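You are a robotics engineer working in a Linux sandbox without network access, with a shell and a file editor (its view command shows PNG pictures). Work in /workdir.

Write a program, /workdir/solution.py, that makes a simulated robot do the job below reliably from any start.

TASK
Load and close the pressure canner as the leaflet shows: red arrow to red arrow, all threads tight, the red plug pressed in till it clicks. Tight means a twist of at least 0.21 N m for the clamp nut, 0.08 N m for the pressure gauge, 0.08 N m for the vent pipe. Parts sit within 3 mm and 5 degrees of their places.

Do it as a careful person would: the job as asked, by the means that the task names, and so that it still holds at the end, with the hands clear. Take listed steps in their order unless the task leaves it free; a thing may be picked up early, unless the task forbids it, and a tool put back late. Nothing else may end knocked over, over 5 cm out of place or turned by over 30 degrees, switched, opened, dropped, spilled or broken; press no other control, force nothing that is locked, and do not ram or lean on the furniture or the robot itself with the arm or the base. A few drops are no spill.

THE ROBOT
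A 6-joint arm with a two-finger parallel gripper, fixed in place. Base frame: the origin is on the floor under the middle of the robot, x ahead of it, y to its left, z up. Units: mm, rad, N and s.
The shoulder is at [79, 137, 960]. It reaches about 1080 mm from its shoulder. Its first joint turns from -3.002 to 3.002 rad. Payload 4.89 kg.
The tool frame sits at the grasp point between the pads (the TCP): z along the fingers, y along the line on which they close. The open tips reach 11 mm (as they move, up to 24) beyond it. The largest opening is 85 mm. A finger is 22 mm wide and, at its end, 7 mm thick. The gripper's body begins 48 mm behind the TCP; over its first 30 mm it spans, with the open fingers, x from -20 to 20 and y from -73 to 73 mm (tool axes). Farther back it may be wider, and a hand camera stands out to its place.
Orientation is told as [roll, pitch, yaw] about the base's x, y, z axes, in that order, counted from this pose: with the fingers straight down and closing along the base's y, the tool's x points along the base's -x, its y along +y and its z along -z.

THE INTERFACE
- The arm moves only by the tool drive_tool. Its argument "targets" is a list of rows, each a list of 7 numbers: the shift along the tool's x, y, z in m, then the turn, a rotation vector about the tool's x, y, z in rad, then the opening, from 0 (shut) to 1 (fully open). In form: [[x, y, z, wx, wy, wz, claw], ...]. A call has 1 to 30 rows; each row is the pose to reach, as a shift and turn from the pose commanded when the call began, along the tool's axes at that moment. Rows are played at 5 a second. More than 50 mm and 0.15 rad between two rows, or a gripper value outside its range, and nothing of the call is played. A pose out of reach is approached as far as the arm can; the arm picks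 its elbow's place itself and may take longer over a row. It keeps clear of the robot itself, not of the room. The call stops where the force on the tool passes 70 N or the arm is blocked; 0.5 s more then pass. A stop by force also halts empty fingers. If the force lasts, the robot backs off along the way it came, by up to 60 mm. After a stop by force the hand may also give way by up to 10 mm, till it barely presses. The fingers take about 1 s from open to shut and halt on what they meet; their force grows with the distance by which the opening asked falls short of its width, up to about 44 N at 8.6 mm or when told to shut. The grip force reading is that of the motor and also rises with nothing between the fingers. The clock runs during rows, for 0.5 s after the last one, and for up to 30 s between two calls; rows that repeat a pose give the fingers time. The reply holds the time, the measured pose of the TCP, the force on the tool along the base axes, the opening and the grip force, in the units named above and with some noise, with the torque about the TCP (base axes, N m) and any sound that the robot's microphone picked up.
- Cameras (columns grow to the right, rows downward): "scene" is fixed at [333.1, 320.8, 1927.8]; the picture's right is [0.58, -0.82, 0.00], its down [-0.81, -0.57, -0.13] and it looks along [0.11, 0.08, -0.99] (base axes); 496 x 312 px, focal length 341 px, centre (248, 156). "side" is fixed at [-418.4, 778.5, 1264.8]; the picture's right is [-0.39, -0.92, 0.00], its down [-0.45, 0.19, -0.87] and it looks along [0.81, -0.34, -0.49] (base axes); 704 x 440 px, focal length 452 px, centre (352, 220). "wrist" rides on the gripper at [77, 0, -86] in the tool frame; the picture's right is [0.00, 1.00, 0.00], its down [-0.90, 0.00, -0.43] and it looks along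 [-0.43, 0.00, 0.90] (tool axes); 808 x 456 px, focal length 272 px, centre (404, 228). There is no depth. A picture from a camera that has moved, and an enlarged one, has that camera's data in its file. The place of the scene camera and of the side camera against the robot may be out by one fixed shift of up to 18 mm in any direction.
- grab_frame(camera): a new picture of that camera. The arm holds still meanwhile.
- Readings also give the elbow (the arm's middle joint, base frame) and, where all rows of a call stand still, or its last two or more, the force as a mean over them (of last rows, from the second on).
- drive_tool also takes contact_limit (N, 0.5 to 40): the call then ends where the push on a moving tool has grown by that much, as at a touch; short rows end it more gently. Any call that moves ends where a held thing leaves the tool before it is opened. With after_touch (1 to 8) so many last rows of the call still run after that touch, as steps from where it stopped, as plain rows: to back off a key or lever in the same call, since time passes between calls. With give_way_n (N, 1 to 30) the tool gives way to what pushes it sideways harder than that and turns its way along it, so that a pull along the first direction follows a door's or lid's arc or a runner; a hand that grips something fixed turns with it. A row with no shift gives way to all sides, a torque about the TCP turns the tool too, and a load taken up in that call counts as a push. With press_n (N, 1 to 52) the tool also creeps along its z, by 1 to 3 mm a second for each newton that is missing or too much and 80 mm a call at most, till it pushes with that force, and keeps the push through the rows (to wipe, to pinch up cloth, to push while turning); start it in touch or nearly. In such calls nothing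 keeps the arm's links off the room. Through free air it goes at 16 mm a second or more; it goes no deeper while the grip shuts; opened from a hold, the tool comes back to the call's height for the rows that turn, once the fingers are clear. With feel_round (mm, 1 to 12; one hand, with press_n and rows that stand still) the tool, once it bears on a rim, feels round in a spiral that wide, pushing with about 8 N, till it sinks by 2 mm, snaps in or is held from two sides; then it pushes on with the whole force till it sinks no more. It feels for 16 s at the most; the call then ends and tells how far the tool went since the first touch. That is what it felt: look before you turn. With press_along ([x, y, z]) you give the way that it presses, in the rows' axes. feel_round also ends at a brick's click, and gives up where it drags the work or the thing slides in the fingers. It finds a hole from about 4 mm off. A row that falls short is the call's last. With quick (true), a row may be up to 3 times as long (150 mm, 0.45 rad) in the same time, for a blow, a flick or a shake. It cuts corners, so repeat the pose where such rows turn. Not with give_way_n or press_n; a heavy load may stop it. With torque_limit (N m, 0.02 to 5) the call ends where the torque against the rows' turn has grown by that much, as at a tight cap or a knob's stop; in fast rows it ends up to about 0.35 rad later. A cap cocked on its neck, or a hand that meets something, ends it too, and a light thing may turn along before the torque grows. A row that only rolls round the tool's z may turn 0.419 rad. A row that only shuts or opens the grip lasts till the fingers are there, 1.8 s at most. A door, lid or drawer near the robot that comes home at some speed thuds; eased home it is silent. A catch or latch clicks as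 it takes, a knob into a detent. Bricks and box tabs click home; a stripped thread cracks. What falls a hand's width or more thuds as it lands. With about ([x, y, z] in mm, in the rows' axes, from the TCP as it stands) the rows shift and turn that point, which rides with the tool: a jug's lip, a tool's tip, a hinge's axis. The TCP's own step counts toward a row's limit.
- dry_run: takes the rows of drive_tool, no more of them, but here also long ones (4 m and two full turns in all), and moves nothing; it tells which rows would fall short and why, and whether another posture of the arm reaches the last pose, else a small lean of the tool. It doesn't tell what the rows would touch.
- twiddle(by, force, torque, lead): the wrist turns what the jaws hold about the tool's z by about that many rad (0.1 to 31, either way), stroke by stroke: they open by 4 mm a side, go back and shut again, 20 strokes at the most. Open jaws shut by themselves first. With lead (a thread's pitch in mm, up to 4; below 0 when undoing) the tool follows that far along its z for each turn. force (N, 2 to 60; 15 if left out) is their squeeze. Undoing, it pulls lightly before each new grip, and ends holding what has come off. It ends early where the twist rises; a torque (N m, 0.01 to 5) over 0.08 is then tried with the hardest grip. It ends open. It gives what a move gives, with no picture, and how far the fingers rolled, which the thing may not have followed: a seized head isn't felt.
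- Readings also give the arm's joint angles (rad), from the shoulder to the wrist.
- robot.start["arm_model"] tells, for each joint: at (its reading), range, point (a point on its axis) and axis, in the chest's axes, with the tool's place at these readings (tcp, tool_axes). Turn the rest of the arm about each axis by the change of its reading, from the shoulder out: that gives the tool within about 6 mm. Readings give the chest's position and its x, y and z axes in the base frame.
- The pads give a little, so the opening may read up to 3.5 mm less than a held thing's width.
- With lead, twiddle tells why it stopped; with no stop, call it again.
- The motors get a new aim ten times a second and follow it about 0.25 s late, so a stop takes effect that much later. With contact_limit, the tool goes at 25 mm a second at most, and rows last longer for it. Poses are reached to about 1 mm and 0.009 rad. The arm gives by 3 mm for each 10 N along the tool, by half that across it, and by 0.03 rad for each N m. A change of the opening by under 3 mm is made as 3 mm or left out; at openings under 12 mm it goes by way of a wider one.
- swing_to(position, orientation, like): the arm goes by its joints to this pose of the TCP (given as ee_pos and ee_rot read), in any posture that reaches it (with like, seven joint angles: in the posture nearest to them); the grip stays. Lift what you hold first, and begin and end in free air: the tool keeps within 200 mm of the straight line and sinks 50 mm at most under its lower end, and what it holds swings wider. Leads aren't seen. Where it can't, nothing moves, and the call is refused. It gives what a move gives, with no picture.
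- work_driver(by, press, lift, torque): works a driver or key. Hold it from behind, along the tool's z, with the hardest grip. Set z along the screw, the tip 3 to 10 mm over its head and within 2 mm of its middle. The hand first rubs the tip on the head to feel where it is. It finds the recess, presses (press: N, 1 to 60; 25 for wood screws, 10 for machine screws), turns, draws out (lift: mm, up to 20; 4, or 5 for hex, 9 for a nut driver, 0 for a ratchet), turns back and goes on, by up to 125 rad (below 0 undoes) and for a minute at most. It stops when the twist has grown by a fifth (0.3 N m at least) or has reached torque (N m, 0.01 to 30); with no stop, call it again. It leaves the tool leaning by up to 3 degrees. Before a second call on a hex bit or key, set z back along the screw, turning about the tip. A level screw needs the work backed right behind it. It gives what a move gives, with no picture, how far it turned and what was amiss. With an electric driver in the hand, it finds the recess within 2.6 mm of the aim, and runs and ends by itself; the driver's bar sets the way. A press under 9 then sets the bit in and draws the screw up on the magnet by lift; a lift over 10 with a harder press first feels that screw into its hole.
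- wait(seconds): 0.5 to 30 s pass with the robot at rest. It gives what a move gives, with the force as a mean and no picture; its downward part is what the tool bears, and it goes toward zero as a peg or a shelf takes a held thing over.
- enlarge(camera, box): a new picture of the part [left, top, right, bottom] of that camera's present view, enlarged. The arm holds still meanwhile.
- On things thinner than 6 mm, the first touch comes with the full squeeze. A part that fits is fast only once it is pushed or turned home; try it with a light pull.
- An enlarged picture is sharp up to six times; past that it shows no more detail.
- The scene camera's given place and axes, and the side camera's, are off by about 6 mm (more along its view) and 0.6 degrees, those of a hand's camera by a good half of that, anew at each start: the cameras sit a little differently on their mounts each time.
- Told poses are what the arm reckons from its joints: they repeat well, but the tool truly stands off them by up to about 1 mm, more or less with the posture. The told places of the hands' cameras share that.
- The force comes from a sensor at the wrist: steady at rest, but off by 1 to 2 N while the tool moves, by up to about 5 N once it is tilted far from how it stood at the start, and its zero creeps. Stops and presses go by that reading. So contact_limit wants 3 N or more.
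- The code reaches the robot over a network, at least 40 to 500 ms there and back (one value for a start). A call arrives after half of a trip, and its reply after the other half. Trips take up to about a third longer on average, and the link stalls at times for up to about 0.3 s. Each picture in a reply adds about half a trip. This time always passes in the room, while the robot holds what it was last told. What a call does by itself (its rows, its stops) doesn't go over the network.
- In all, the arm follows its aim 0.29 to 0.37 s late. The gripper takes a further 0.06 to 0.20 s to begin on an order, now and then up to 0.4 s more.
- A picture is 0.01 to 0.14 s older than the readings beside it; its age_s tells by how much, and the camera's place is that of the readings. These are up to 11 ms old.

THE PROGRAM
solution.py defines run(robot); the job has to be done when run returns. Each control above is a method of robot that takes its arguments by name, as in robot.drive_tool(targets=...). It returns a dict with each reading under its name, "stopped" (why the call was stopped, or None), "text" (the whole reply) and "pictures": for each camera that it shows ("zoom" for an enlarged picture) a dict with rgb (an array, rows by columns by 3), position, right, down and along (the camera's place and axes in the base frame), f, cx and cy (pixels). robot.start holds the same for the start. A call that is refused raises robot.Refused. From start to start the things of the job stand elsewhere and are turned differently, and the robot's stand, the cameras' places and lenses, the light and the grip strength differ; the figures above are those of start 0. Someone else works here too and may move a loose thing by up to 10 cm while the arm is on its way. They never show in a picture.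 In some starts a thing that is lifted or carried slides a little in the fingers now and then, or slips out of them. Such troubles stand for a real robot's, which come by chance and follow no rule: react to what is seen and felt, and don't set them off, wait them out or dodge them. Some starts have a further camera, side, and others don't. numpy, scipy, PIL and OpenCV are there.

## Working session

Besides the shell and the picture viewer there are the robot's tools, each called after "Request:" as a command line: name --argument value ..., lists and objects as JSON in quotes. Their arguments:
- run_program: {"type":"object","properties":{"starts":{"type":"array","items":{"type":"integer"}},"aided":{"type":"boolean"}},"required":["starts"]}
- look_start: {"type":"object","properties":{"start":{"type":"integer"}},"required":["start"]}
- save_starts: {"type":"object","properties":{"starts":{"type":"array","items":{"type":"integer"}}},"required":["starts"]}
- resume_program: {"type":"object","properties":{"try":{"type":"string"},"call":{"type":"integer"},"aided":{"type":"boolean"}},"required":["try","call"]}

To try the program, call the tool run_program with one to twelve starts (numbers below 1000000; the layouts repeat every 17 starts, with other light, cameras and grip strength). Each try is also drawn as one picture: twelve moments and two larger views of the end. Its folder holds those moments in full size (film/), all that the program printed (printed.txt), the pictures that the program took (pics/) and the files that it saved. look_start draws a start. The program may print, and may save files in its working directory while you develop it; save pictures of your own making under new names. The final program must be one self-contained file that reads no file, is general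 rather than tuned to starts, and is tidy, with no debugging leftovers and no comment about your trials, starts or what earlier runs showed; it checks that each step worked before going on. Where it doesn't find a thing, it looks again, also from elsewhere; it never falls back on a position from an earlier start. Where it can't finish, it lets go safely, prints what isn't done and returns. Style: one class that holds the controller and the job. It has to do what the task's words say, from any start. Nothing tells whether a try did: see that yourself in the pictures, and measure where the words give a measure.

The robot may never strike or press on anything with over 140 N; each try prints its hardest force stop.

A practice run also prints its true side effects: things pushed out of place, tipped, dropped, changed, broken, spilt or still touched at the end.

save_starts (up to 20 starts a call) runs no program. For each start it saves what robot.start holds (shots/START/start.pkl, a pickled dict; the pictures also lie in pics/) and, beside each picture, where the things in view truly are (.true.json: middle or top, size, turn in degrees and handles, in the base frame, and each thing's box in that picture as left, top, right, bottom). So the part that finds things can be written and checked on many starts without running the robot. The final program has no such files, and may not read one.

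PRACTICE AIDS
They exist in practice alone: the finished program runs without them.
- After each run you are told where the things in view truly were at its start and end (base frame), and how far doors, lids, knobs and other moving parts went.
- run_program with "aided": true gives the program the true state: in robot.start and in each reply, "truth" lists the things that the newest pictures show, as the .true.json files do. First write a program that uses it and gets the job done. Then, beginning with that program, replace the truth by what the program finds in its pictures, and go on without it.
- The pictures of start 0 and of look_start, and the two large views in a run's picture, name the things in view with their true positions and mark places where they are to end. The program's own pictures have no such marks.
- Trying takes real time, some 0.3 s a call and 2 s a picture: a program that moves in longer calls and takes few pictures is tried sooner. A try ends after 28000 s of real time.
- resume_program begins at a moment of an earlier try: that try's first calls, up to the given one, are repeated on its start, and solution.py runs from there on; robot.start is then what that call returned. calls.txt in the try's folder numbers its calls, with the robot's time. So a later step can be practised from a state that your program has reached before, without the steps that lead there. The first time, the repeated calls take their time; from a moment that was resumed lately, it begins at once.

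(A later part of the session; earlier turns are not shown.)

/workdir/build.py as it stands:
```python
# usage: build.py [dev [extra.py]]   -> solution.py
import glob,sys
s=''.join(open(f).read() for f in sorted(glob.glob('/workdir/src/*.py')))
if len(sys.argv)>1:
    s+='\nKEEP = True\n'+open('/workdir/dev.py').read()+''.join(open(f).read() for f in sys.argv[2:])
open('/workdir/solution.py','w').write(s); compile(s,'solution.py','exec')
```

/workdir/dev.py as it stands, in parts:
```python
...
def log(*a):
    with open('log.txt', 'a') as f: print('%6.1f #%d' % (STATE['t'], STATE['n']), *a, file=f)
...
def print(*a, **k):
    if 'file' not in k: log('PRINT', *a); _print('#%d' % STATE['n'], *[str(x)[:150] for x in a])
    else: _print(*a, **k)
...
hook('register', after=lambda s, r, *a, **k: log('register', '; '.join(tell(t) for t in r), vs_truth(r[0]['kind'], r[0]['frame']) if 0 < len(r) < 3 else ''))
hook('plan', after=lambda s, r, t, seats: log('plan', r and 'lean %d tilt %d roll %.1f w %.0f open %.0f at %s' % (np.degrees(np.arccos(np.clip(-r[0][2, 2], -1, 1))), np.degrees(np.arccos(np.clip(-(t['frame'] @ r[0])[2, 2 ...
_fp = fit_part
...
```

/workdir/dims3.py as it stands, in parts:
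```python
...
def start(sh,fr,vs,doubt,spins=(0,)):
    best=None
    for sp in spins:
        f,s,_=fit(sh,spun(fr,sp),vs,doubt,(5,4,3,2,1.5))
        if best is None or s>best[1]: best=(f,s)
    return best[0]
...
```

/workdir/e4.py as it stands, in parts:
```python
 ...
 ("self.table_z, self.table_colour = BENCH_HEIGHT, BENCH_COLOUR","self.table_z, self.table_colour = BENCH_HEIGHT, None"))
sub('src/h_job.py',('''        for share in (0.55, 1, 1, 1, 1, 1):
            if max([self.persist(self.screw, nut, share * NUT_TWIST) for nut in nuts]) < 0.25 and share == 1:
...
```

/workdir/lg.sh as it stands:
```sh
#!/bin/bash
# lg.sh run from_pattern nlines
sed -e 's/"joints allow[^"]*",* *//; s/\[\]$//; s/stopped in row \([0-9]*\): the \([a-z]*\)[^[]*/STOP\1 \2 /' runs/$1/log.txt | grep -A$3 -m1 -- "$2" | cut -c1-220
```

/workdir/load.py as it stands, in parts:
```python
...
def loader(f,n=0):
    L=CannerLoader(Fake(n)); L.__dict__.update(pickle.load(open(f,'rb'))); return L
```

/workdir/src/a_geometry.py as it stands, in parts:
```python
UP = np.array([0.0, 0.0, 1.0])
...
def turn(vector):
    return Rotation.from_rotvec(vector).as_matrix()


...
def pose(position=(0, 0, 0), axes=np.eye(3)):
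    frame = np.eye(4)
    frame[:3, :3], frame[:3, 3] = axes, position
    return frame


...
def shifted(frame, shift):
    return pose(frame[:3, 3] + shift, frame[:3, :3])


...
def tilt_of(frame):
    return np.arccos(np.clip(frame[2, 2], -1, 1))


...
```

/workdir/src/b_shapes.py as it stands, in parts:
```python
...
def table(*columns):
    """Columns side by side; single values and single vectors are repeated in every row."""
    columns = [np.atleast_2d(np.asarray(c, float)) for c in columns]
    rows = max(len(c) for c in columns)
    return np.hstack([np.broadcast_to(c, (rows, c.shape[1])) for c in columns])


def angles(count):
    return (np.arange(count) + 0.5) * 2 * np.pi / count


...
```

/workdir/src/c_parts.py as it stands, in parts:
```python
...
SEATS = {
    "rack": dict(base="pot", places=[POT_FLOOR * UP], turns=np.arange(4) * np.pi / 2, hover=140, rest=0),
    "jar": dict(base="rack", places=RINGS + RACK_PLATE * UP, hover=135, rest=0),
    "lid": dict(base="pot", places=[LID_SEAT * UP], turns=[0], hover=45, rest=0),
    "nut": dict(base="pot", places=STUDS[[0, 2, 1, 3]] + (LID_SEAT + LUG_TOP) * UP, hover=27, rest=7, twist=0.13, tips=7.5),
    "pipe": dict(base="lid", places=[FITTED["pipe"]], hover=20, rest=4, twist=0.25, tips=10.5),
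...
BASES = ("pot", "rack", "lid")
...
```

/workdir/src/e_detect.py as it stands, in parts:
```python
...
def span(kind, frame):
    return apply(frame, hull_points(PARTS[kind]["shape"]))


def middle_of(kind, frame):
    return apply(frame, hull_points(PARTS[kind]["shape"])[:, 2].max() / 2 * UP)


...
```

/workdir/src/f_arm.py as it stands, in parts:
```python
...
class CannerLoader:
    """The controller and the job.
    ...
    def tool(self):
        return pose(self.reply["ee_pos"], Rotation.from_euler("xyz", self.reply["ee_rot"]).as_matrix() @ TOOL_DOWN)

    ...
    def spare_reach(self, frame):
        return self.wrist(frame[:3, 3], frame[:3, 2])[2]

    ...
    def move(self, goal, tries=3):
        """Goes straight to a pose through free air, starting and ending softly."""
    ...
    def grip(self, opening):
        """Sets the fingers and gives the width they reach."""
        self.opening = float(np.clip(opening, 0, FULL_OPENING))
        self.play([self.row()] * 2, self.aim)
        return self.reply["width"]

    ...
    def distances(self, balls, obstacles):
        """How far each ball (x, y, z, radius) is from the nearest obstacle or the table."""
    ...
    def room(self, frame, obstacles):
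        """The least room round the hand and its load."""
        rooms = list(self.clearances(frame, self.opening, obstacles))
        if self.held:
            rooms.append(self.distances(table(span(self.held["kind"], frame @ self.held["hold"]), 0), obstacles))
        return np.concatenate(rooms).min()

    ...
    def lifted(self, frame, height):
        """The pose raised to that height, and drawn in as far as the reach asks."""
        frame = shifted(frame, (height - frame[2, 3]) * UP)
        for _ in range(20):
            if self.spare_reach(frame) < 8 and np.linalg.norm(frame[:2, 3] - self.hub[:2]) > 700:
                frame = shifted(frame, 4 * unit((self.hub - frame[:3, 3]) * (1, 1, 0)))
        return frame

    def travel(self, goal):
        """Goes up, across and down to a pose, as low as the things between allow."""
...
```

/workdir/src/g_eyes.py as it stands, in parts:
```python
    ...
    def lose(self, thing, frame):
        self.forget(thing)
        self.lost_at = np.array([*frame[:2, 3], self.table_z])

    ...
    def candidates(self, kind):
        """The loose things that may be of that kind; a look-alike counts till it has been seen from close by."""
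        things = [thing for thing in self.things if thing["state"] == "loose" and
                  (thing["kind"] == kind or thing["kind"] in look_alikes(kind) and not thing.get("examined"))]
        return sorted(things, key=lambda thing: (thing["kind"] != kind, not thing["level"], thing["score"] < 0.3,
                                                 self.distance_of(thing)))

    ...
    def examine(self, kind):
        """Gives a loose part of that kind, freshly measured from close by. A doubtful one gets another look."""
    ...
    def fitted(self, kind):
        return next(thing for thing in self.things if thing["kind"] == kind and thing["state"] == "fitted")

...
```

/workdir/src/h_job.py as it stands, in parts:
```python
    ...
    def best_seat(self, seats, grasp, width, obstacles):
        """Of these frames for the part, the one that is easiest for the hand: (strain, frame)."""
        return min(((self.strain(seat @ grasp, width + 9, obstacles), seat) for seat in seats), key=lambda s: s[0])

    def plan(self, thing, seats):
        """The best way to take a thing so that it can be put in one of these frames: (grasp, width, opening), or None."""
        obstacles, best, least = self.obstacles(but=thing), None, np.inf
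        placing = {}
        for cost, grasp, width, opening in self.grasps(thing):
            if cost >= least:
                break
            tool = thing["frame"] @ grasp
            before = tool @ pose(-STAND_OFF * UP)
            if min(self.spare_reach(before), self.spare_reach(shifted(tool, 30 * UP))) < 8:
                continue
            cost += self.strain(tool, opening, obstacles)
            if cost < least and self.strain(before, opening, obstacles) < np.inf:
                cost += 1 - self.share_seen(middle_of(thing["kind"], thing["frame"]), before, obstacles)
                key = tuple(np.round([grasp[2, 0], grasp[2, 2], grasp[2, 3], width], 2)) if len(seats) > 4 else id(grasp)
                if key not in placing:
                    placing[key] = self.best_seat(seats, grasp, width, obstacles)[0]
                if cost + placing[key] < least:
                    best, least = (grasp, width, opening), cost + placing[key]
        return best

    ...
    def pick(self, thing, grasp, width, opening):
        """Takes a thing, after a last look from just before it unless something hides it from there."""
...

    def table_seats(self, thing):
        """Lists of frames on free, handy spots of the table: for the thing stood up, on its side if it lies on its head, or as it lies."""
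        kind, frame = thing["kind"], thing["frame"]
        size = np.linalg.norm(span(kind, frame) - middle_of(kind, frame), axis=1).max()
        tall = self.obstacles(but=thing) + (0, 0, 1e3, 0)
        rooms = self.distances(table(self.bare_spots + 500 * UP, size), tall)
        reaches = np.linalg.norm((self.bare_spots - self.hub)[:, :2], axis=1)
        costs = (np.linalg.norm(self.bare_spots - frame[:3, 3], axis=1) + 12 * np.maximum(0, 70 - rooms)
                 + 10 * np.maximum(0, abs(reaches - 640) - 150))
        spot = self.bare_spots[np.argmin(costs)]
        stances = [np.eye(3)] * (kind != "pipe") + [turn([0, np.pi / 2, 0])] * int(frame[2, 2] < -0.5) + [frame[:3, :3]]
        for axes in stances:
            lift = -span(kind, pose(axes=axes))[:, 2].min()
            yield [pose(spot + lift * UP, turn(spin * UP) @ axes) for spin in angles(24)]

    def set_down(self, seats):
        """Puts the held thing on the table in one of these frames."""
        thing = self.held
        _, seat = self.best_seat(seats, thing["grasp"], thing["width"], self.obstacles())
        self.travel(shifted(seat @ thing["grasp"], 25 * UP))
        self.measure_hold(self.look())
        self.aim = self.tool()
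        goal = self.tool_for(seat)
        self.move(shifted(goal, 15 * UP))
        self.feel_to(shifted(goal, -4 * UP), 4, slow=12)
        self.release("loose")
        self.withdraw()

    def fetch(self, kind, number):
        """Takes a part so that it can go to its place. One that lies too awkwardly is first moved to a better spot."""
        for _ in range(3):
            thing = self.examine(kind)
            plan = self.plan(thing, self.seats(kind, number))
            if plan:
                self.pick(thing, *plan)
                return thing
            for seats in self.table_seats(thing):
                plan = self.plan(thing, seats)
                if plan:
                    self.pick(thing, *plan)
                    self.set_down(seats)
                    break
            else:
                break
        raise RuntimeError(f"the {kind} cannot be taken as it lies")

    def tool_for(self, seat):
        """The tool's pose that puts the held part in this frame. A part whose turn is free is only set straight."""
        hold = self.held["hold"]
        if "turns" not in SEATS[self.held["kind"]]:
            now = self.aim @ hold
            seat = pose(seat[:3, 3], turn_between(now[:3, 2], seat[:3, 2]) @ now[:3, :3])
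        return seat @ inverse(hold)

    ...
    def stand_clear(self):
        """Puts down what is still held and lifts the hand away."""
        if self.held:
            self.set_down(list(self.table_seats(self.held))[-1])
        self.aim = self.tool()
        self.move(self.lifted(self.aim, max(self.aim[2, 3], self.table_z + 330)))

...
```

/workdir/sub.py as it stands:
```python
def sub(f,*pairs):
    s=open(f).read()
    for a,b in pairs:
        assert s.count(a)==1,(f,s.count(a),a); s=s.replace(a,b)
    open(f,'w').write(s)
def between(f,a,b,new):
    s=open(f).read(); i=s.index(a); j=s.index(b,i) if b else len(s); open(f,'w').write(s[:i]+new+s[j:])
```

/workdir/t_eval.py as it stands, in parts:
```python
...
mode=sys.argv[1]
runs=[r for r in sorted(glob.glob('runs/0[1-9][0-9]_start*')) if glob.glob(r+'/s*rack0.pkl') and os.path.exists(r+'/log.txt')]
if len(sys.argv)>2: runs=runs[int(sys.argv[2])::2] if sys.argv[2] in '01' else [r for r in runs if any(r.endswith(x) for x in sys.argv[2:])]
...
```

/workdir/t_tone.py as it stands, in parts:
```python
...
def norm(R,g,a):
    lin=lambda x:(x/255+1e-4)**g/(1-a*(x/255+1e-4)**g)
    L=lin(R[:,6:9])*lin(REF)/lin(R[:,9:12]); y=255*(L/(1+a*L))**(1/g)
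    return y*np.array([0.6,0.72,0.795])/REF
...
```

```bash
cd /workdir && ./lg.sh 016_start219 "install pipe" 50; ls runs/016_start219/s*pipe*| head -3
```

```text
1339.8 #642 ==== install pipe 0
1352.6 #649 register pipe 0.88 [964 309 744] t89 ERR [-0.  -0.3 -1.2] tilt 89/90 yaw -3/-92
1352.6 #649 plan None
1352.6 #649 plan lean 89 tilt 10 roll 0.2 w 42 open 64 at [-15.7  -2.6  21. ]
1359.8 #652 pregrasp sup 0.89 d [-0.2  0.1 -0.1] tilt 0.2 dyaw 149.7 col 0.81 ERR [-0.2 -0.2 -1.3] tilt 90/90 yaw 146/-92
1364.7 #654    drive 8 {'contact_limit': 6} p [960.2, 287.7, 759.6] F [-1.0, -0.5, 0.4] Mz 0.02 w 64.5 q6 0.213  
1366.5 #655 picked w 44.1
1371.1 #658 hold sup 0.98 d [0.5 0.6 1.1] tilt 1.3 dyaw -121.1 moved [0.5 0.6 1.1] ERR [-1.3 -0.8 -0.2] tilt 89/91 yaw -29/-101
1375.8 #660    drive 10 {'contact_limit': 4} p [810.1, 59.3, 759.9] F [-0.6, -0.4, 0.3] Mz 0.03 w 44.1 q6 0.059 STOP10 force 
1387.7 #667 register pipe 0.74 [816  80 744] t89 ERR [-0.1 -0.5 -1.2] tilt 89/90 yaw -24/-99
1387.7 #667 plan None
1387.7 #667 plan lean 89 tilt 0 roll 0.1 w 42 open 64 at [-14.2   0.2  21. ]
1398.5 #670 pregrasp sup 0.96 d [-0.1 -0.1 -0. ] tilt 0.1 dyaw -21.2 col 0.80 ERR [-0.1 -0.6 -1.2] tilt 89/90 yaw -45/-99
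1403.4 #672    drive 8 {'contact_limit': 6} p [813.1, 59.5, 758.6] F [0.3, -0.9, 0.6] Mz 0.03 w 64.5 q6 0.056  
1405.2 #673 picked w 44.1
1408.5 #676 hold sup 0.97 d [0.2 0.6 0.2] tilt 0.8 dyaw -6.8 moved [0.2 0.6 0.2] ERR [-0.   0.  -1.5] tilt 89/90 yaw -44/-90
1413.3 #678    drive 10 {'contact_limit': 4} p [815.0, 58.3, 758.5] F [0.3, -0.7, 1.2] Mz 0.01 w 44.1 q6 -0.084 STOP10 force 
1424.7 #685 register pipe 0.85 [815  80 744] t90 ERR [-0.2  0.1 -1. ] tilt 90/90 yaw 0/-91
1424.7 #685 plan None
1424.7 #685 plan lean 89 tilt 0 roll -0.1 w 42 open 64 at [-7.  12.1 21. ]
1434.2 #688 pregrasp sup 0.94 d [-0.2 -0.1  0.1] tilt 0.8 dyaw 0.0 col 0.74 ERR [-0.5 -0.  -1.1] tilt 90/90 yaw 0/-91
1439.1 #690    drive 8 {'contact_limit': 6} p [814.4, 58.4, 757.6] F [0.1, -0.4, 0.6] Mz 0.01 w 64.5 q6 -0.082  
1440.9 #691 picked w 44.1
1444.2 #694 hold sup 0.96 d [ 1.4 -0.2  4.2] tilt 0.5 dyaw 0.4 moved [-0.1 -0.   0.3] ERR [-0.6 -0.1 -0.9] tilt 90/90 yaw -8/-28
1448.9 #696    drive 10 {'contact_limit': 4} p [812.0, 58.2, 757.6] F [0.4, -0.1, 1.2] Mz 0.01 w 44.1 q6 0.045 STOP10 force 
1452.2 #698 PRINT Trying again: the pipe cannot be taken as it lies.
1455.3 #700 ==== install pipe 0
1465.0 #706 register pipe 0.83 [816  80 744] t90 ERR [-0.5 -0.2 -1.2] tilt 90/90 yaw 34/-98
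1465.0 #706 plan None
1465.0 #706 plan lean 89 tilt 0 roll 0.0 w 42 open 64 at [-14.2   0.1  21. ]
1474.8 #709 pregrasp sup 0.94 d [ 0.1 -0.3 -0.2] tilt 0.3 dyaw -45.7 col 0.79 ERR [-0.4 -0.6 -1.3] tilt 89/90 yaw -11/-98
1479.7 #711    drive 8 {'contact_limit': 6} p [812.7, 58.7, 757.7] F [0.2, -0.5, 0.3] Mz 0.01 w 64.5 q6 0.045  
1482.1 #712 picked w 44.1
1485.5 #715 hold sup 0.96 d [ 0.2  0.5 -0.1] tilt 0.7 dyaw -21.0 moved [ 0.2  0.5 -0.1] ERR [-0.2 -0.2 -1.4] tilt 89/90 yaw -33/-71
1490.1 #717    drive 10 {'contact_limit': 4} p [815.0, 58.4, 757.7] F [0.2, -0.4, 1.4] Mz 0.01 w 44.1 q6 -0.099 STOP10 force 
1502.7 #725 register pipe 0.83 [815  80 744] t89 ERR [-0.5  0.5 -0.9] tilt 89/90 yaw 0/-90
1502.7 #725 plan None
1502.7 #725 plan lean 89 tilt 0 roll -0.1 w 42 open 64 at [-6.9 12.  21. ]
1513.5 #728 pregrasp sup 0.97 d [-0.2 -0.4 -0.1] tilt 0.2 dyaw 0.0 col 0.81 ERR [-0.6  0.1 -0.9] tilt 89/90 yaw 0/-90
1518.3 #730    drive 8 {'contact_limit': 6} p [814.1, 59.6, 758.1] F [0.2, -0.2, 0.5] Mz 0.02 w 64.5 q6 -0.099  
1520.8 #731 picked w 44.1
1524.1 #734 hold sup 0.53 d [-0.3  0.1  0.5] tilt 0.7 dyaw -0.7 moved [ 0.2  0.  -0.1] ERR [-0.2 -1.  -1.2] tilt 89/90 yaw -8/-95
1529.0 #736    drive 10 {'contact_limit': 4} p [811.8, 59.1, 758.2] F [0.5, 0.1, 1.3] Mz 0.01 w 44.1 q6 0.023 STOP10 force 
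1541.5 #744 register pipe 0.82 [815  81 744] t90 ERR [-0.5  0.4 -1.1] tilt 90/90 yaw 1/-97
1541.5 #744 plan None
1541.5 #744 plan lean 89 tilt 0 roll 0.0 w 42 open 64 at [-14.1   0.1  21. ]
1551.9 #747 pregrasp sup 0.95 d [-0.2 -0.2  0.1] tilt 0.5 dyaw 25.9 col 0.76 ERR [-0.7  0.2 -1.2] tilt 90/90 yaw 27/-97
1556.8 #749    drive 8 {'contact_limit': 6} p [812.3, 59.8, 758.3] F [0.0, 0.3, 0.5] Mz 0.01 w 64.5 q6 0.026  
1558.6 #750 picked w 44.1
1561.9 #753 hold sup 0.97 d [-0.   0.1 -0.8] tilt 0.2 dyaw -1.4 moved [-0.   0.1 -0.8] ERR [ 0.3 -0.9 -1.8] tilt 90/90 yaw 21/-68
1566.7 #755    drive 10 {'contact_limit': 4} p [815.0, 58.8, 758.6] F [-0.1, 0.3, 1.0] Mz 0.01 w 44.1 q6 -0.108 STOP10 force 
runs/016_start219/s1048_pipe0.pkl
runs/016_start219/s1107_pipe0.pkl
runs/016_start219/s1166_pipe0.pkl
```

```bash
cd /workdir && python - <<'EOF'
from sub import *
f='src/h_job.py'
sub(f,('''    def plan(self, thing, seats):
        """The best way to take a thing so that it can be put in one of these frames: (grasp, width, opening), or None."""
        obstacles, best, least = self.obstacles(but=thing), None, np.inf
        placing = {}
''','''    def plan(self, thing, seats, obstacles):
        """The best way to take a thing so that it can go into one of these frames: (grasp, width, opening), or None."""
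        best, least, placing = None, np.inf, {}
        any_turn = len(seats) > 12 and seats[0][2, 2] > 0.99
'''),
('''                key = tuple(np.round([grasp[2, 0], grasp[2, 2], grasp[2, 3], width], 2)) if len(seats) > 4 else id(grasp)
''','''                key = (*np.round(grasp[2], 2), width) if any_turn else id(grasp)
'''))
between(f,'    def table_seats(self, thing):','    def set_down(','''    def table_seats(self, thing):
        """Lists of frames on free, handy spots of the table: for the thing stood up, on its side, or as it lies."""
        kind, frame = thing["kind"], thing["frame"]
        size = np.linalg.norm(span(kind, frame) - middle_of(kind, frame), axis=1).max()
        tall = self.obstacles(but=thing) + (0, 0, 1e3, 0)
        rooms = self.distances(table(self.bare_spots + 500 * UP, size), tall)
        reaches = np.linalg.norm((self.bare_spots - self.hub)[:, :2], axis=1)
        costs = (np.linalg.norm(self.bare_spots - frame[:3, 3], axis=1) + 12 * np.maximum(0, 70 - rooms)
                 + 10 * np.maximum(0, abs(reaches - 640) - 150) + 1e4 * (rooms < 15))
        stances = [np.eye(3)] * (kind != "pipe") + [turn([0, np.pi / 2, 0])] * int(frame[2, 2] < -0.5) + [frame[:3, :3]]
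        for _ in range(3):
            spot = self.bare_spots[np.argmin(costs)]
            costs += 2e3 * (np.linalg.norm(self.bare_spots - spot, axis=1) < 120)
            for axes in stances:
                lift = -span(kind, pose(axes=axes))[:, 2].min()
                yield [pose(spot + lift * UP, turn(spin * UP) @ axes) for spin in angles(24)]

    def plan_stopover(self, thing, seats, obstacles):
        """A plan and frames on the table for a thing that lies awkwardly, if possible such that it can go on from there."""
        makeshift = None, None
        for frames in self.table_seats(thing):
            plan = self.plan(thing, frames, obstacles)
            if plan:
                makeshift = makeshift if makeshift[0] else (plan, frames)
                handy = [bool(self.plan(dict(thing, frame=frame, level=None), seats, obstacles)) for frame in frames[::2]]
                frames = [frames[2 * k] for k in range(12) if handy[k - 1] and handy[k] and handy[(k + 1) % 12]]
                plan = frames and self.plan(thing, frames, obstacles)
                if plan:
                    return plan, frames
        return makeshift

''')
between(f,'    def fetch(self, kind, number):','    def tool_for(','''    def fetch(self, kind, number):
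        """Takes a part so that it can go to its place. One that lies too awkwardly is first moved to a better spot."""
        for _ in range(3):
            thing = self.examine(kind)
            seats, obstacles = self.seats(kind, number), self.obstacles(but=thing)
            plan = self.plan(thing, seats, obstacles)
            if plan:
                self.pick(thing, *plan)
                return thing
            plan, frames = self.plan_stopover(thing, seats, obstacles)
            if not plan:
                break
            self.pick(thing, *plan)
            self.set_down(frames)
        raise RuntimeError(f"the {kind} cannot be taken as it lies")

''')
sub(f,('''            self.set_down(list(self.table_seats(self.held))[-1])
''','''            hand = self.held["grasp"], self.held["width"], self.obstacles()
            self.held["frame"] = self.tool() @ self.held["hold"]
            self.set_down(min(self.table_seats(self.held), key=lambda frames: self.best_seat(frames, *hand)[0]))
'''))
sub('dev.py',("after=lambda s, r, t, seats: log('plan', r and","after=lambda s, r, t, seats, obs: any(t is o for o in s.things) and log('plan', r and"))
EOF
cat > t_stop.py <<'EOF'
from load import *
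import sys
for run,n,kind in (('016_start219',219,'pipe'),('012_start22',22,'pipe'),('012_start28',28,'gauge')):
    snap=sorted(glob.glob(f'runs/{run}/s*_{kind}0.pkl'),key=lambda f:int(f.split('/s')[-1].split('_')[0]))[0]
    L=loader(snap,n); L.misses=0
    thing=L.candidates(kind)[0]; print(run,thing['frame'][:3,3],thing['frame'][:3,2])
    seats,obs=L.seats(kind,0),L.obstacles(but=thing)
    t=time.time(); p=L.plan(thing,seats,obs); print('direct',bool(p),'%.1fs'%(time.time()-t))
    t=time.time(); p,fr=L.plan_stopover(thing,seats,obs); print('stopover %.1fs'%(time.time()-t),p and (p[0][2],p[1:]),fr and (len(fr),fr[0][:3,3],[f[:3,2].round(1).tolist() for f in fr[:12]]))
    if p: print(L.best_seat(fr,p[0],p[1],obs))
EOF
python t_stop.py
```

```text
016_start219 [964.06 308.72 742.98] [-0.03 -1.    0.03]
direct False 0.6s
stopover 25.2s (array([ 0., -1., -0., 21.]), (np.float64(42.0), np.float64(64.0))) (5, array([815.  ,  80.  , 743.72]), [[-0.1, 1.0, 0.0], [-0.6, 0.8, 0.0], [-0.9, 0.4, 0.0], [-1.0, -0.1, 0.0], [-0.8, -0.6, 0.0]])
(np.float64(0.8922637475844087), array([[ -0.01,   0.58,  -0.81, 815.  ],
       [ -0.03,  -0.81,  -0.58,  80.  ],
       [ -1.  ,   0.02,   0.03, 743.72],
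       [  0.  ,   0.  ,   0.  ,   1.  ]]))
012_start22 [925.79 425.13 733.72] [-0.77 -0.05  0.64]
direct True 0.5s
stopover 3.4s (array([ 0.64,  0.  , -0.77, 30.1 ]), (23, 45)) (12, array([830.  , 155.  , 735.99]), [[-0.8, -0.1, 0.6], [-0.6, -0.5, 0.6], [-0.3, -0.7, 0.6], [0.1, -0.8, 0.6], [0.5, -0.6, 0.6], [0.7, -0.3, 0.6], [0.8, 0.1, 0.6], [0.6, 0.5, 0.6], [0.3, 0.7, 0.6], [-0.1, 0.8, 0.6], [-0.5, 0.6, 0.6], [-0.7, 0.3, 0.6]])
(np.float64(0.15301415029238186), array([[ -0.64,   0.15,  -0.75, 830.  ],
       [ -0.06,  -0.99,  -0.15, 155.  ],
       [ -0.77,  -0.05,   0.64, 735.99],
       [  0.  ,   0.  ,   0.  ,   1.  ]]))
012_start28 [976.3  337.26 737.14] [0.56 0.56 0.6 ]
direct False 0.9s
stopover 2.6s (array([-0.98,  0.  , -0.17, 34.08]), (44.5, 66.5)) (12, array([815.  , 110.  , 738.03]), [[0.5, 0.6, 0.6], [0.1, 0.8, 0.6], [-0.3, 0.7, 0.6], [-0.6, 0.5, 0.6], [-0.8, 0.1, 0.6], [-0.7, -0.3, 0.6], [-0.5, -0.6, 0.6], [-0.1, -0.8, 0.6], [0.3, -0.7, 0.6], [0.6, -0.5, 0.6], [0.8, -0.1, 0.6], [0.7, 0.3, 0.6]])
(np.float64(0.0030074729299065057), array([[  0.55,  -0.28,   0.79, 815.  ],
       [  0.57,   0.82,  -0.1 , 110.  ],
       [ -0.62,   0.5 ,   0.6 , 738.03],
       [  0.  ,   0.  ,   0.  ,   1.  ]]))
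```

```bash
cd /workdir && python - <<'EOF'
from sub import *
sub('src/h_job.py',('''            self.held["frame"] = self.tool() @ self.held["hold"]
''',''))
EOF
grep -H "PRINT Trying" runs/01[0-9]_*/log.txt | grep -v "not to be found\|cannot be taken" | sed 's/runs\///; s/\/log.txt//; s/PRINT Trying again//' | cut -c1-120; grep -H " hold sup" runs/01[256]_*/log.txt | awk '{ s=$0; sub(/.*moved \[/,"",s); sub(/\].*/,"",s); n=split(s,a," "); if (a[1]^2+a[2]^2+a[3]^2>6) print }' | cut -c6-170
```

```text
010_start0:1338.4 #671 : the weight does not go into its place.
010_start0:1365.5 #684 : the weight does not go into its place.
010_start0:1392.8 #697 : the weight does not go into its place.
010_start0:1420.1 #710 : the weight does not go into its place.
010_start0:1447.5 #723 : the weight does not go into its place.
010_start0:1475.5 #736 : the weight does not go into its place.
010_start0:1502.8 #749 : the weight does not go into its place.
010_start0:1530.1 #762 : the weight does not go into its place.
010_start0:1556.8 #775 : the weight does not go into its place.
010_start0:1585.3 #788 : the weight does not go into its place.
010_start10:1124.8 #520 : the pipe has been moved.
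010_start10:1156.9 #537 : the pipe has been moved.
010_start10:1189.1 #554 : the pipe has been moved.
010_start10:1221.8 #571 : the pipe has been moved.
010_start10:1254.3 #588 : the pipe has been moved.
010_start10:1286.8 #605 : the pipe has been moved.
010_start10:1319.6 #622 : the pipe has been moved.
010_start10:1351.8 #639 : the pipe has been moved.
010_start10:1383.6 #656 : the pipe has been moved.
010_start10:1416.7 #673 : the pipe has been moved.
010_start13:1387.8 #687 : the weight does not go into its place.
010_start13:1417.5 #700 : the weight does not go into its place.
010_start13:1445.9 #713 : the weight does not go into its place.
010_start13:1473.3 #726 : the weight does not go into its place.
010_start13:1501.0 #739 : the weight does not go into its place.
010_start13:1528.7 #752 : the weight does not go into its place.
010_start13:1558.3 #765 : the weight does not go into its place.
010_start13:1587.7 #778 : the weight does not go into its place.
010_start13:1614.9 #791 : the weight does not go into its place.
010_start13:1642.8 #804 : the weight does not go into its place.
010_start9:1490.1 #697 : the weight does not go into its place.
010_start9:1519.2 #710 : the weight does not go into its place.
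010_start9:1550.1 #723 : the weight does not go into its place.
010_start9:1579.0 #736 : the weight does not go into its place.
010_start9:1609.2 #749 : the weight does not go into its place.
010_start9:1639.9 #762 : the weight does not go into its place.
010_start9:1669.0 #775 : the weight does not go into its place.
010_start9:1700.0 #788 : the weight does not go into its place.
010_start9:1729.0 #801 : the weight does not go into its place.
010_start9:1759.1 #814 : the weight does not go into its place.
012_start40: 129.0 #47 : the rack slipped out of the fingers.
015_start213: 173.5 #68 : the fingers missed the jar.
015_start213:1471.5 #674 : the pipe slipped out of the fingers.
015_start213:1821.2 #831 : the gauge slipped out of the fingers.
015_start24: 158.5 #64 : the jar has been moved.
016_start105: 388.4 #188 : the nut has been moved.
016_start116: 115.4 #43 : the rack has been moved.
016_start216: 183.4 #66 : the jar has been moved.
016_start8: 111.3 #41 : the rack has been moved.
012_start20/log.txt: 385.1 #172 hold sup 0.87 d [-0.5 -0.4 -1.3] tilt 0.5 dyaw -2.5 moved [-0.5 -0.4 -7.3] ERR [-0.3  0.2 -2.9] tilt 0/0 yaw -41/-42
012_start20/log.txt: 434.4 #197 hold sup 0.93 d [0.1 0.5 2.7] tilt 0.3 dyaw 0.3 moved [-0.2  0.3  3. ] ERR [ 0.3  0.2 -2.3] tilt 0/0 yaw 19/-107
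012_start20/log.txt: 587.3 #263 hold sup 0.96 d [-0.2 -0.   2.9] tilt 1.1 dyaw 7.0 moved [-0.2 -0.   2.9] ERR [-0.2 -0.7 -2.5] tilt 0/0 yaw 14/1
012_start20/log.txt: 887.0 #387 hold sup 0.94 d [-0.3  0.5  4.8] tilt 0.1 dyaw -0.3 moved [-0.3  0.5  4.8] ERR [ 0.1  0.4 -2.7] tilt 0/0 yaw -62/-8
012_start20/log.txt:1304.5 #606 hold sup 0.96 d [ 0.1  0.2 -2.5] tilt 0.2 dyaw 0.6 moved [ 0.1  0.2 -2.5] ERR [-1.4 -0.2 -1.7] tilt 0/0 yaw 178/-2
012_start22/log.txt: 122.8 #50 hold sup 0.91 d [-0.3 -0.2 -6.3] tilt 0.3 dyaw -0.1 moved [-0.3 -0.2 -6.3] ERR [-0.5 -0.7 -2.9] tilt 0/0 yaw 43/-47
012_start28/log.txt: 635.5 #263 hold sup 0.97 d [-0.  -0.1  3.5] tilt 0.9 dyaw -0.3 moved [-0.  -0.1  3.5] ERR [ 0.3  0.3 -0.9] tilt 0/0 yaw -4/158
012_start40/log.txt: 486.2 #219 hold sup 0.96 d [0.9 0.6 3.2] tilt 0.3 dyaw -0.1 moved [ 0.1 -0.2  4.2] ERR [1.1 0.6 0.5] tilt 0/0 yaw 26/-64
012_start40/log.txt: 950.7 #413 hold sup 0.93 d [ 0.2 -0.2  5.1] tilt 0.7 dyaw 0.5 moved [ 0.2 -0.2  5.1] ERR [1.1 0.5 0.3] tilt 0/0 yaw 42/-12
016_start216/log.txt:1577.1 #650 hold sup 0.95 d [-0.3  0.2  3.1] tilt 0.2 dyaw -0.3 moved [-0.3  0.2 -2.8] ERR [ 0.4  0.9 -0.7] tilt 0/1 yaw 94/-145
016_start8/log.txt:1307.8 #616 hold sup 0.92 d [ 1.3 -0.2 -1.7] tilt 1.5 dyaw 0.4 moved [ 0.4  0.1 -3. ] ERR [-0.8  0.3 -1.3] tilt 0/2 yaw 161/-19
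016_start8/log.txt:1539.2 #733 hold sup 0.93 d [1.4 1.3 1.1] tilt 0.6 dyaw -0.0 moved [-0.  -0.  -3.5] ERR [ 0.1  0.3 -0.8] tilt 0/0 yaw 25/88
```

```bash
cd /workdir && cat > x_drop.py <<'EOF'

# practice only: let parts fall to exercise the recovery
DROPPED = set(); RNG = []
_insert = CannerLoader.insert
def dropping_insert(self, thing, number):
    if not RNG: RNG.append(np.random.default_rng(int(abs(sum(self.robot.start['ee_pos'])) * 10) + SEED)); RNG.append(RNG[0].random() < OVER)
    rng, kind = RNG[0], thing['kind']
    if (kind, number) not in DROPPED:
        DROPPED.add((kind, number))
        if rng.random() < CHANCE[kind]:
            if RNG[1] and kind not in BASES:
                seat = self.best_seat(self.seats(kind, number), thing['grasp'], thing['width'], self.obstacles())[1]
                centre = self.fitted('pot')['frame'][:3, 3]
                shift = (centre - seat[:3, 3]) * (1, 1, 0) * rng.uniform(0.1, 0.5) + (SEATS[kind]['hover'] + 15) * UP + [*rng.uniform(-12, 12, 2), 0]
                self.travel(shifted(seat @ thing['grasp'], shift))
            else:
                self.move(self.lifted(self.aim, self.aim[2, 3] + 125))
                goal = self.aim @ pose(axes=turn([0, rng.uniform(0, TILT[kind]) * rng.choice([-1, 1]), 0]))
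                if self.spare_reach(goal) > 10 and goal[2, 2] < -0.6 and self.room(goal, self.obstacles()) > 15: self.move(goal)
            at = self.tool() @ thing['hold']
            self.held = None; self.grip(85); log('DROP', kind, number, 'over' if RNG[1] else 'lift', at[:3, 3], 'tilt %d' % np.degrees(tilt_of(at)), self.reply['text'].partition('heard')[2][:60])
            self.lose(thing, at)
            raise RuntimeError(f'TEST DROP {kind}')
    return _insert(self, thing, number)
CannerLoader.insert = dropping_insert
SEED, OVER = 1, 0.0
CHANCE = dict(rack=0.2, jar=0.3, lid=0.5, nut=0.6, pipe=0.5, gauge=0.7, plug=0.9, weight=0.9)
TILT = dict(rack=0.1, jar=0.5, lid=0.1, nut=0.8, pipe=0.2, gauge=0.4, plug=0.6, weight=0.7)
EOF
python build.py dev x_drop.py; rm -rf runs/00[2-9]_* runs/011_*
```

```text
(no output)
```

Request:
run_program --starts '[219,1,2,3,4,6]' --aided true

```text
start 219: the program ran to its end; ended at 1084 s after 463 calls; force stops 0; side effects: none; picture: runs/017_start219/film.png
truly, at the start (base frame, mm): canner pot middle [525.0, 526.0, 800.0], turned -45.0 degrees; jar rack middle [747.0, 377.0, 779.0], turned -45.0 degrees; small relish jar middle [697.0, 223.0, 770.0], turned -140.0 degrees; small relish jar middle [580.0, 309.0, 770.0], turned -88.0 degrees; small relish jar middle [868.0, 149.0, 770.0], turned -143.0 degrees; small relish jar middle [730.0, 103.0, 770.0], turned 142.0 degrees; canner lid middle [345.0, 791.0, 761.0], turned -98.0 degrees; regulator weight middle [423.0, 387.0, 748.0], turned -43.0 degrees; clamp nut middle [266.0, 574.0, 743.0], turned 44.0 degrees; clamp nut middle [201.0, 680.0, 743.0], turned 127.0 degrees; clamp nut middle [325.0, 475.0, 743.0], turned -42.0 degrees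; clamp nut middle [568.0, 707.0, 743.0], turned 90.0 degrees; pressure gauge middle [842.0, 482.0, 756.0], turned -139.0 degrees; vent pipe middle [963.0, 287.0, 745.0], turned -92.0 degrees; safety plug middle [595.0, 201.0, 746.0], turned 104.0 degrees
truly, at the end (base frame, mm): canner pot middle [525.0, 526.0, 800.0], turned -45.0 degrees; jar rack middle [535.0, 534.0, 785.0], turned -46.0 degrees; small relish jar middle [483.0, 536.0, 781.0], turned -164.0 degrees; small relish jar middle [536.0, 586.0, 781.0], turned -21.0 degrees; small relish jar middle [587.0, 534.0, 781.0], turned -136.0 degrees; small relish jar middle [534.0, 483.0, 781.0], turned -137.0 degrees; canner lid middle [534.0, 534.0, 860.0], turned -45.0 degrees; regulator weight middle [423.0, 387.0, 748.0], turned -43.0 degrees; clamp nut middle [653.0, 533.0, 858.0], turned 14.0 degrees; clamp nut middle [110.0, 785.0, 743.0], turned 112.0 degrees; clamp nut middle [414.0, 534.0, 859.0], turned -18.0 degrees; clamp nut middle [568.0, 707.0, 743.0], turned 90.0 degrees; pressure gauge middle [842.0, 482.0, 756.0], turned -139.0 degrees; vent pipe middle [963.0, 287.0, 745.0], turned -92.0 degrees; safety plug middle [595.0, 201.0, 746.0], turned 104.0 degrees
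#189 Trying again: TEST DROP nut.
#277 Trying again: TEST DROP nut.
#318 Trying again: the nut does not sit in its place.
#352 Trying again: the nut does not go into its place.
#366 Trying again: the nut does not go into its place.
#381 Trying again: the nut does not go into its place.
#396 Trying again: the nut does not go into its place.
#410 Trying again: the nut does not go into its place.
#425 Trying again: the nut does not go into its place.
#440 Trying again: the nut does not go into its place.
#454 Trying again: the nut does not go into its place.
#454 Stopped: a step went wrong ten times. Not done: nut, pipe, gauge, plug, weight.

start 1: the program ran to its end; ended at 3035 s after 1158 calls; force stops 0; side effects: canner nut3 on the floor; picture: runs/017_start1/film.png
truly, at the start (base frame, mm): canner pot middle [510.0, 592.0, 800.0], turned -35.0 degrees; jar rack middle [712.0, 412.0, 779.0], turned -45.0 degrees; small relish jar middle [496.0, 316.0, 770.0], turned 26.0 degrees; small relish jar middle [824.0, 124.0, 770.0], turned -67.0 degrees; small relish jar middle [625.0, 225.0, 770.0], turned -102.0 degrees; small relish jar middle [702.0, 150.0, 770.0], turned -12.0 degrees; canner lid middle [290.0, 774.0, 761.0], turned -48.0 degrees; regulator weight middle [568.0, 279.0, 748.0], turned -115.0 degrees; clamp nut middle [92.0, 723.0, 743.0], turned 3.0 degrees; clamp nut middle [255.0, 595.0, 743.0], turned -108.0 degrees; clamp nut middle [105.0, 813.0, 743.0], turned -13.0 degrees; clamp nut middle [393.0, 419.0, 743.0], turned 151.0 degrees; pressure gauge middle [910.0, 324.0, 756.0], turned -10.0 degrees; vent pipe middle [749.0, 210.0, 745.0], turned 43.0 degrees; safety plug middle [789.0, 506.0, 746.0], turned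 78.0 degrees
truly, at the end (base frame, mm): canner pot middle [510.0, 593.0, 800.0], turned -35.0 degrees; jar rack middle [518.0, 602.0, 785.0], turned -36.0 degrees; small relish jar middle [510.0, 654.0, 781.0], turned 103.0 degrees; small relish jar middle [570.0, 611.0, 781.0], turned -51.0 degrees; small relish jar middle [466.0, 594.0, 781.0], turned -100.0 degrees; small relish jar middle [526.0, 551.0, 781.0], turned 79.0 degrees; canner lid middle [518.0, 603.0, 859.0], turned -35.0 degrees; clamp nut middle [497.0, 720.0, 859.0], turned -55.0 degrees; clamp nut middle [634.0, 623.0, 858.0], turned -156.0 degrees; clamp nut middle [400.0, 582.0, 858.0], turned -65.0 degrees; clamp nut middle [340.0, 613.0, 13.0], turned 68.0 degrees; pressure gauge middle [910.0, 324.0, 756.0], turned -10.0 degrees; vent pipe middle [749.0, 210.0, 745.0], turned 43.0 degrees; leaflet middle [734.0, 789.0, 868.0], turned -37.0 degrees
#47 Trying again: TEST DROP rack.
#161 Trying again: the jar has been moved.
#207 Trying again: TEST DROP lid.
#253 Trying again: TEST DROP nut.
#342 Trying again: TEST DROP nut.
#445 Trying again: TEST DROP nut.
#490 Trying again: the nut does not sit in its place.
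#551 Trying again: the nut is not to be found.
#618 Trying again: the nut is not to be found.
#708 Trying again: the nut is not to be found.
#796 Trying again: the nut is not to be found.
#899 Trying again: the nut is not to be found.
#984 Trying again: the nut is not to be found.
#1065 Trying again: the nut is not to be found.
#1157 Trying again: the nut is not to be found.
#1157 Stopped: a step went wrong ten times. Not done: nut, pipe, gauge, plug, weight.

start 2: the program ran to its end; ended at 2965 s after 1107 calls; force stops 0; side effects: canner jar0 was dropped, not set down; canner jar2 was dropped, not set down; canner jar3 was dropped, not set down; picture: runs/017_start2/film.png
truly, at the start (base frame, mm): canner pot middle [526.0, 526.0, 800.0], turned -45.0 degrees; jar rack middle [770.0, 383.0, 779.0], turned 41.0 degrees; small relish jar middle [473.0, 345.0, 770.0], turned -19.0 degrees; small relish jar middle [587.0, 302.0, 770.0], turned -76.0 degrees; small relish jar middle [675.0, 156.0, 770.0], turned -178.0 degrees; small relish jar middle [842.0, 72.0, 770.0], turned -98.0 degrees; canner lid middle [279.0, 833.0, 761.0], turned 151.0 degrees; regulator weight middle [324.0, 605.0, 748.0], turned -97.0 degrees; clamp nut middle [342.0, 472.0, 743.0], turned 5.0 degrees; clamp nut middle [244.0, 623.0, 743.0], turned 128.0 degrees; clamp nut middle [394.0, 429.0, 743.0], turned -15.0 degrees; clamp nut middle [284.0, 535.0, 743.0], turned 25.0 degrees; pressure gauge middle [941.0, 226.0, 756.0], turned -45.0 degrees; vent pipe middle [708.0, 240.0, 745.0], turned 28.0 degrees; safety plug middle [554.0, 202.0, 746.0], turned 131.0 degrees
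truly, at the end (base frame, mm): canner pot middle [526.0, 526.0, 800.0], turned -45.0 degrees; jar rack middle [533.0, 535.0, 785.0], turned 44.0 degrees; small relish jar middle [409.0, 409.0, 762.0], turned 41.0 degrees; small relish jar middle [533.0, 587.0, 781.0], turned -9.0 degrees; small relish jar middle [482.0, 536.0, 781.0], turned -171.0 degrees; small relish jar middle [534.0, 482.0, 781.0], turned -5.0 degrees; canner lid middle [279.0, 833.0, 761.0], turned 151.0 degrees; regulator weight middle [324.0, 605.0, 748.0], turned -97.0 degrees; clamp nut middle [330.0, 480.0, 743.0], turned 12.0 degrees; clamp nut middle [244.0, 623.0, 743.0], turned 128.0 degrees; clamp nut middle [363.0, 473.0, 743.0], turned 21.0 degrees; clamp nut middle [284.0, 535.0, 743.0], turned 25.0 degrees; pressure gauge middle [941.0, 226.0, 756.0], turned -45.0 degrees; vent pipe middle [708.0, 240.0, 745.0], turned 28.0 degrees; safety plug middle [554.0, 202.0, 746.0], turned 131.0 degrees; fittings holder middle [852.0, 272.0, 745.0], turned -45.0 degrees
#70 Trying again: TEST DROP jar.
#123 Trying again: TEST DROP jar.
#172 Trying again: TEST DROP jar.
#339 Trying again: the jar is not to be found.
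#468 Trying again: the jar is not to be found.
#597 Trying again: the jar is not to be found.
#660 Trying again: the jar is not to be found.
#723 Trying again: the jar is not to be found.
#786 Trying again: the jar is not to be found.
#846 Trying again: the jar is not to be found.
#911 Trying again: the jar is not to be found.
#980 Trying again: the jar is not to be found.
#1106 Trying again: the jar is not to be found.
#1106 Stopped: a step went wrong ten times. Not done: jar, lid, nut, pipe, gauge, plug, weight.

start 3: the program ran to its end; ended at 3008 s after 1230 calls; force stops 0; side effects: canner nut3 on the floor; picture: runs/017_start3/film.png
truly, at the start (base frame, mm): canner pot middle [466.0, 466.0, 800.0], turned -39.0 degrees; jar rack middle [677.0, 306.0, 779.0], turned -45.0 degrees; small relish jar middle [398.0, 303.0, 770.0], turned -41.0 degrees; small relish jar middle [583.0, 162.0, 770.0], turned 172.0 degrees; small relish jar middle [855.0, 83.0, 770.0], turned 137.0 degrees; small relish jar middle [735.0, 1.0, 770.0], turned -53.0 degrees; canner lid middle [294.0, 834.0, 761.0], turned 72.0 degrees; regulator weight middle [315.0, 373.0, 748.0], turned 27.0 degrees; clamp nut middle [167.0, 690.0, 743.0], turned 47.0 degrees; clamp nut middle [64.0, 690.0, 743.0], turned 121.0 degrees; clamp nut middle [151.0, 510.0, 743.0], turned -78.0 degrees; clamp nut middle [224.0, 539.0, 743.0], turned 17.0 degrees; pressure gauge middle [909.0, 196.0, 756.0], turned -13.0 degrees; vent pipe middle [603.0, 26.0, 745.0], turned 108.0 degrees; safety plug middle [629.0, -4.0, 746.0], turned -60.0 degrees; fittings holder middle [781.0, 202.0, 745.0], turned -45.0 degrees
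truly, at the end (base frame, mm): canner pot middle [466.0, 465.0, 800.0], turned -39.0 degrees; jar rack middle [474.0, 474.0, 785.0], turned -39.0 degrees; small relish jar middle [469.0, 526.0, 781.0], turned 18.0 degrees; small relish jar middle [423.0, 470.0, 781.0], turned -175.0 degrees; small relish jar middle [526.0, 479.0, 781.0], turned 149.0 degrees; small relish jar middle [479.0, 423.0, 781.0], turned 87.0 degrees; canner lid middle [474.0, 475.0, 859.0], turned -39.0 degrees; regulator weight middle [315.0, 373.0, 748.0], turned 27.0 degrees; clamp nut middle [461.0, 593.0, 858.0], turned 12.0 degrees; clamp nut middle [355.0, 462.0, 858.0], turned 75.0 degrees; clamp nut middle [592.0, 487.0, 858.0], turned -117.0 degrees; clamp nut middle [406.0, 288.0, 20.0], turned 49.0 degrees; pressure gauge middle [909.0, 196.0, 756.0], turned -13.0 degrees; vent pipe middle [603.0, 26.0, 745.0], turned 108.0 degrees; safety plug middle [629.0, -4.0, 746.0], turned -60.0 degrees; fittings holder middle [781.0, 202.0, 745.0], turned -45.0 degrees
#49 Trying again: TEST DROP rack.
#143 Trying again: TEST DROP jar.
#303 Trying again: TEST DROP nut.
#390 Trying again: TEST DROP nut.
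#526 Trying again: the nut is not to be found.
#570 Trying again: no viewpoint is in reach.
#645 Trying again: the nut is not to be found.
#728 Trying again: the nut is not to be found.
#819 Trying again: the nut is not to be found.
#894 Trying again: the nut is not to be found.
#980 Trying again: the nut is not to be found.
#1064 Trying again: the nut is not to be found.
#1151 Trying again: no viewpoint is in reach.
#1229 Trying again: the nut is not to be found.
#1229 Stopped: a step went wrong ten times. Not done: nut, pipe, gauge, plug, weight.

start 4: the program ran to its end; ended at 432 s after 218 calls; force stops 0; side effects: canner jar2 on the floor; picture: runs/017_start4/film.png
truly, at the start (base frame, mm): canner pot middle [444.0, 633.0, 800.0], turned -128.0 degrees; jar rack middle [647.0, 458.0, 779.0], turned -45.0 degrees; small relish jar middle [399.0, 318.0, 770.0], turned -26.0 degrees; small relish jar middle [487.0, 363.0, 770.0], turned 19.0 degrees; small relish jar middle [658.0, 101.0, 770.0], turned 155.0 degrees; small relish jar middle [842.0, 224.0, 770.0], turned 0.0 degrees; canner lid middle [146.0, 875.0, 761.0], turned 42.0 degrees; regulator weight middle [377.0, 430.0, 748.0], turned -103.0 degrees; clamp nut middle [241.0, 716.0, 743.0], turned 131.0 degrees; clamp nut middle [276.0, 471.0, 743.0], turned 40.0 degrees; clamp nut middle [-61.0, 798.0, 743.0], turned -20.0 degrees; clamp nut middle [265.0, 772.0, 743.0], turned -120.0 degrees; pressure gauge middle [578.0, 233.0, 756.0], turned 1.0 degrees; vent pipe middle [505.0, 183.0, 745.0], turned 145.0 degrees; safety plug middle [565.0, 134.0, 746.0], turned 126.0 degrees; fittings holder middle [746.0, 308.0, 745.0], turned -45.0 degrees
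truly, at the end (base frame, mm): canner pot middle [444.0, 633.0, 800.0], turned -128.0 degrees; jar rack middle [454.0, 625.0, 785.0], turned -38.0 degrees; small relish jar middle [447.0, 676.0, 781.0], turned 33.0 degrees; small relish jar middle [402.0, 619.0, 781.0], turned 3.0 degrees; small relish jar middle [526.0, 44.0, 40.0], turned 140.0 degrees; small relish jar middle [459.0, 574.0, 781.0], turned 89.0 degrees; canner lid middle [146.0, 875.0, 761.0], turned 42.0 degrees; regulator weight middle [377.0, 430.0, 748.0], turned -103.0 degrees; clamp nut middle [241.0, 716.0, 743.0], turned 131.0 degrees; clamp nut middle [276.0, 471.0, 743.0], turned 40.0 degrees; clamp nut middle [-61.0, 798.0, 743.0], turned -20.0 degrees; clamp nut middle [265.0, 772.0, 743.0], turned -120.0 degrees; pressure gauge middle [578.0, 233.0, 756.0], turned 1.0 degrees; vent pipe middle [505.0, 183.0, 745.0], turned 145.0 degrees; safety plug middle [565.0, 134.0, 746.0], turned 126.0 degrees
#121 Trying again: TEST DROP jar.
#181 Trying again: the arm does not get where it is sent.
#185 Trying again: the arm does not get where it is sent.
#189 Trying again: the arm does not get where it is sent.
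#193 Trying again: the arm does not get where it is sent.
#197 Trying again: the arm does not get where it is sent.
#201 Trying again: the arm does not get where it is sent.
#205 Trying again: the arm does not get where it is sent.
#209 Trying again: the arm does not get where it is sent.
#213 Trying again: the arm does not get where it is sent.
#217 Trying again: the arm does not get where it is sent.
#217 Stopped: a step went wrong ten times. Not done: jar, lid, nut, pipe, gauge, plug, weight.

start 6: the program ran to its end; ended at 273 s after 152 calls; force stops 0; side effects: canner jar1 on the floor; picture: runs/017_start6/film.png
truly, at the start (base frame, mm): canner pot middle [402.0, 575.0, 800.0], turned -137.0 degrees; jar rack middle [572.0, 392.0, 779.0], turned -42.0 degrees; small relish jar middle [448.0, 312.0, 770.0], turned -36.0 degrees; small relish jar middle [295.0, 387.0, 770.0], turned -81.0 degrees; small relish jar middle [699.0, 108.0, 770.0], turned 43.0 degrees; small relish jar middle [487.0, 171.0, 770.0], turned -68.0 degrees; canner lid middle [154.0, 831.0, 761.0], turned 51.0 degrees; regulator weight middle [253.0, 455.0, 748.0], turned -81.0 degrees; clamp nut middle [-57.0, 731.0, 743.0], turned 106.0 degrees; clamp nut middle [265.0, 718.0, 743.0], turned 5.0 degrees; clamp nut middle [95.0, 649.0, 743.0], turned -41.0 degrees; clamp nut middle [191.0, 538.0, 743.0], turned -36.0 degrees; pressure gauge middle [730.0, 182.0, 756.0], turned 121.0 degrees; vent pipe middle [761.0, 237.0, 745.0], turned 164.0 degrees; safety plug middle [407.0, 226.0, 746.0], turned 75.0 degrees; fittings holder middle [711.0, 273.0, 745.0], turned -45.0 degrees
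truly, at the end (base frame, mm): canner pot middle [402.0, 575.0, 800.0], turned -137.0 degrees; jar rack middle [409.0, 565.0, 785.0], turned -47.0 degrees; small relish jar middle [448.0, 312.0, 770.0], turned -36.0 degrees; small relish jar middle [210.0, 246.0, 32.0], turned -80.0 degrees; small relish jar middle [699.0, 108.0, 770.0], turned 43.0 degrees; small relish jar middle [487.0, 171.0, 770.0], turned -68.0 degrees; canner lid middle [154.0, 831.0, 761.0], turned 51.0 degrees; regulator weight middle [253.0, 455.0, 748.0], turned -81.0 degrees; clamp nut middle [-57.0, 731.0, 743.0], turned 106.0 degrees; clamp nut middle [265.0, 718.0, 743.0], turned 5.0 degrees; clamp nut middle [95.0, 649.0, 743.0], turned -41.0 degrees; clamp nut middle [191.0, 538.0, 743.0], turned -36.0 degrees; pressure gauge middle [730.0, 182.0, 756.0], turned 121.0 degrees; vent pipe middle [761.0, 237.0, 745.0], turned 164.0 degrees; safety plug middle [407.0, 226.0, 746.0], turned 75.0 degrees
#72 Trying again: TEST DROP jar.
#81 Trying again: the arm does not get where it is sent.
#85 Trying again: the arm does not get where it is sent.
#89 Trying again: the arm does not get where it is sent.
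#93 Trying again: the arm does not get where it is sent.
#97 Trying again: the arm does not get where it is sent.
#101 Trying again: the arm does not get where it is sent.
#105 Trying again: the arm does not get where it is sent.
#109 Trying again: the arm does not get where it is sent.
#113 Trying again: the arm does not get where it is sent.
#113 Stopped: a step went wrong ten times. Not done: jar, lid, nut, pipe, gauge, plug, weight.
#116 Trying again: the arm does not get where it is sent.
#120 Trying again: the arm does not get where it is sent.
#124 Trying again: the arm does not get where it is sent.
#128 Trying again: the arm does not get where it is sent.
#132 Trying again: the arm does not get where it is sent.
#136 Trying again: the arm does not get where it is sent.
#140 Trying again: the arm does not get where it is sent.
#144 Trying again: the arm does not get where it is sent.
#148 Trying again: the arm does not get where it is sent.
#152 Trying again: the arm does not get where it is sent.
#152 The hand could not be brought clear.
```

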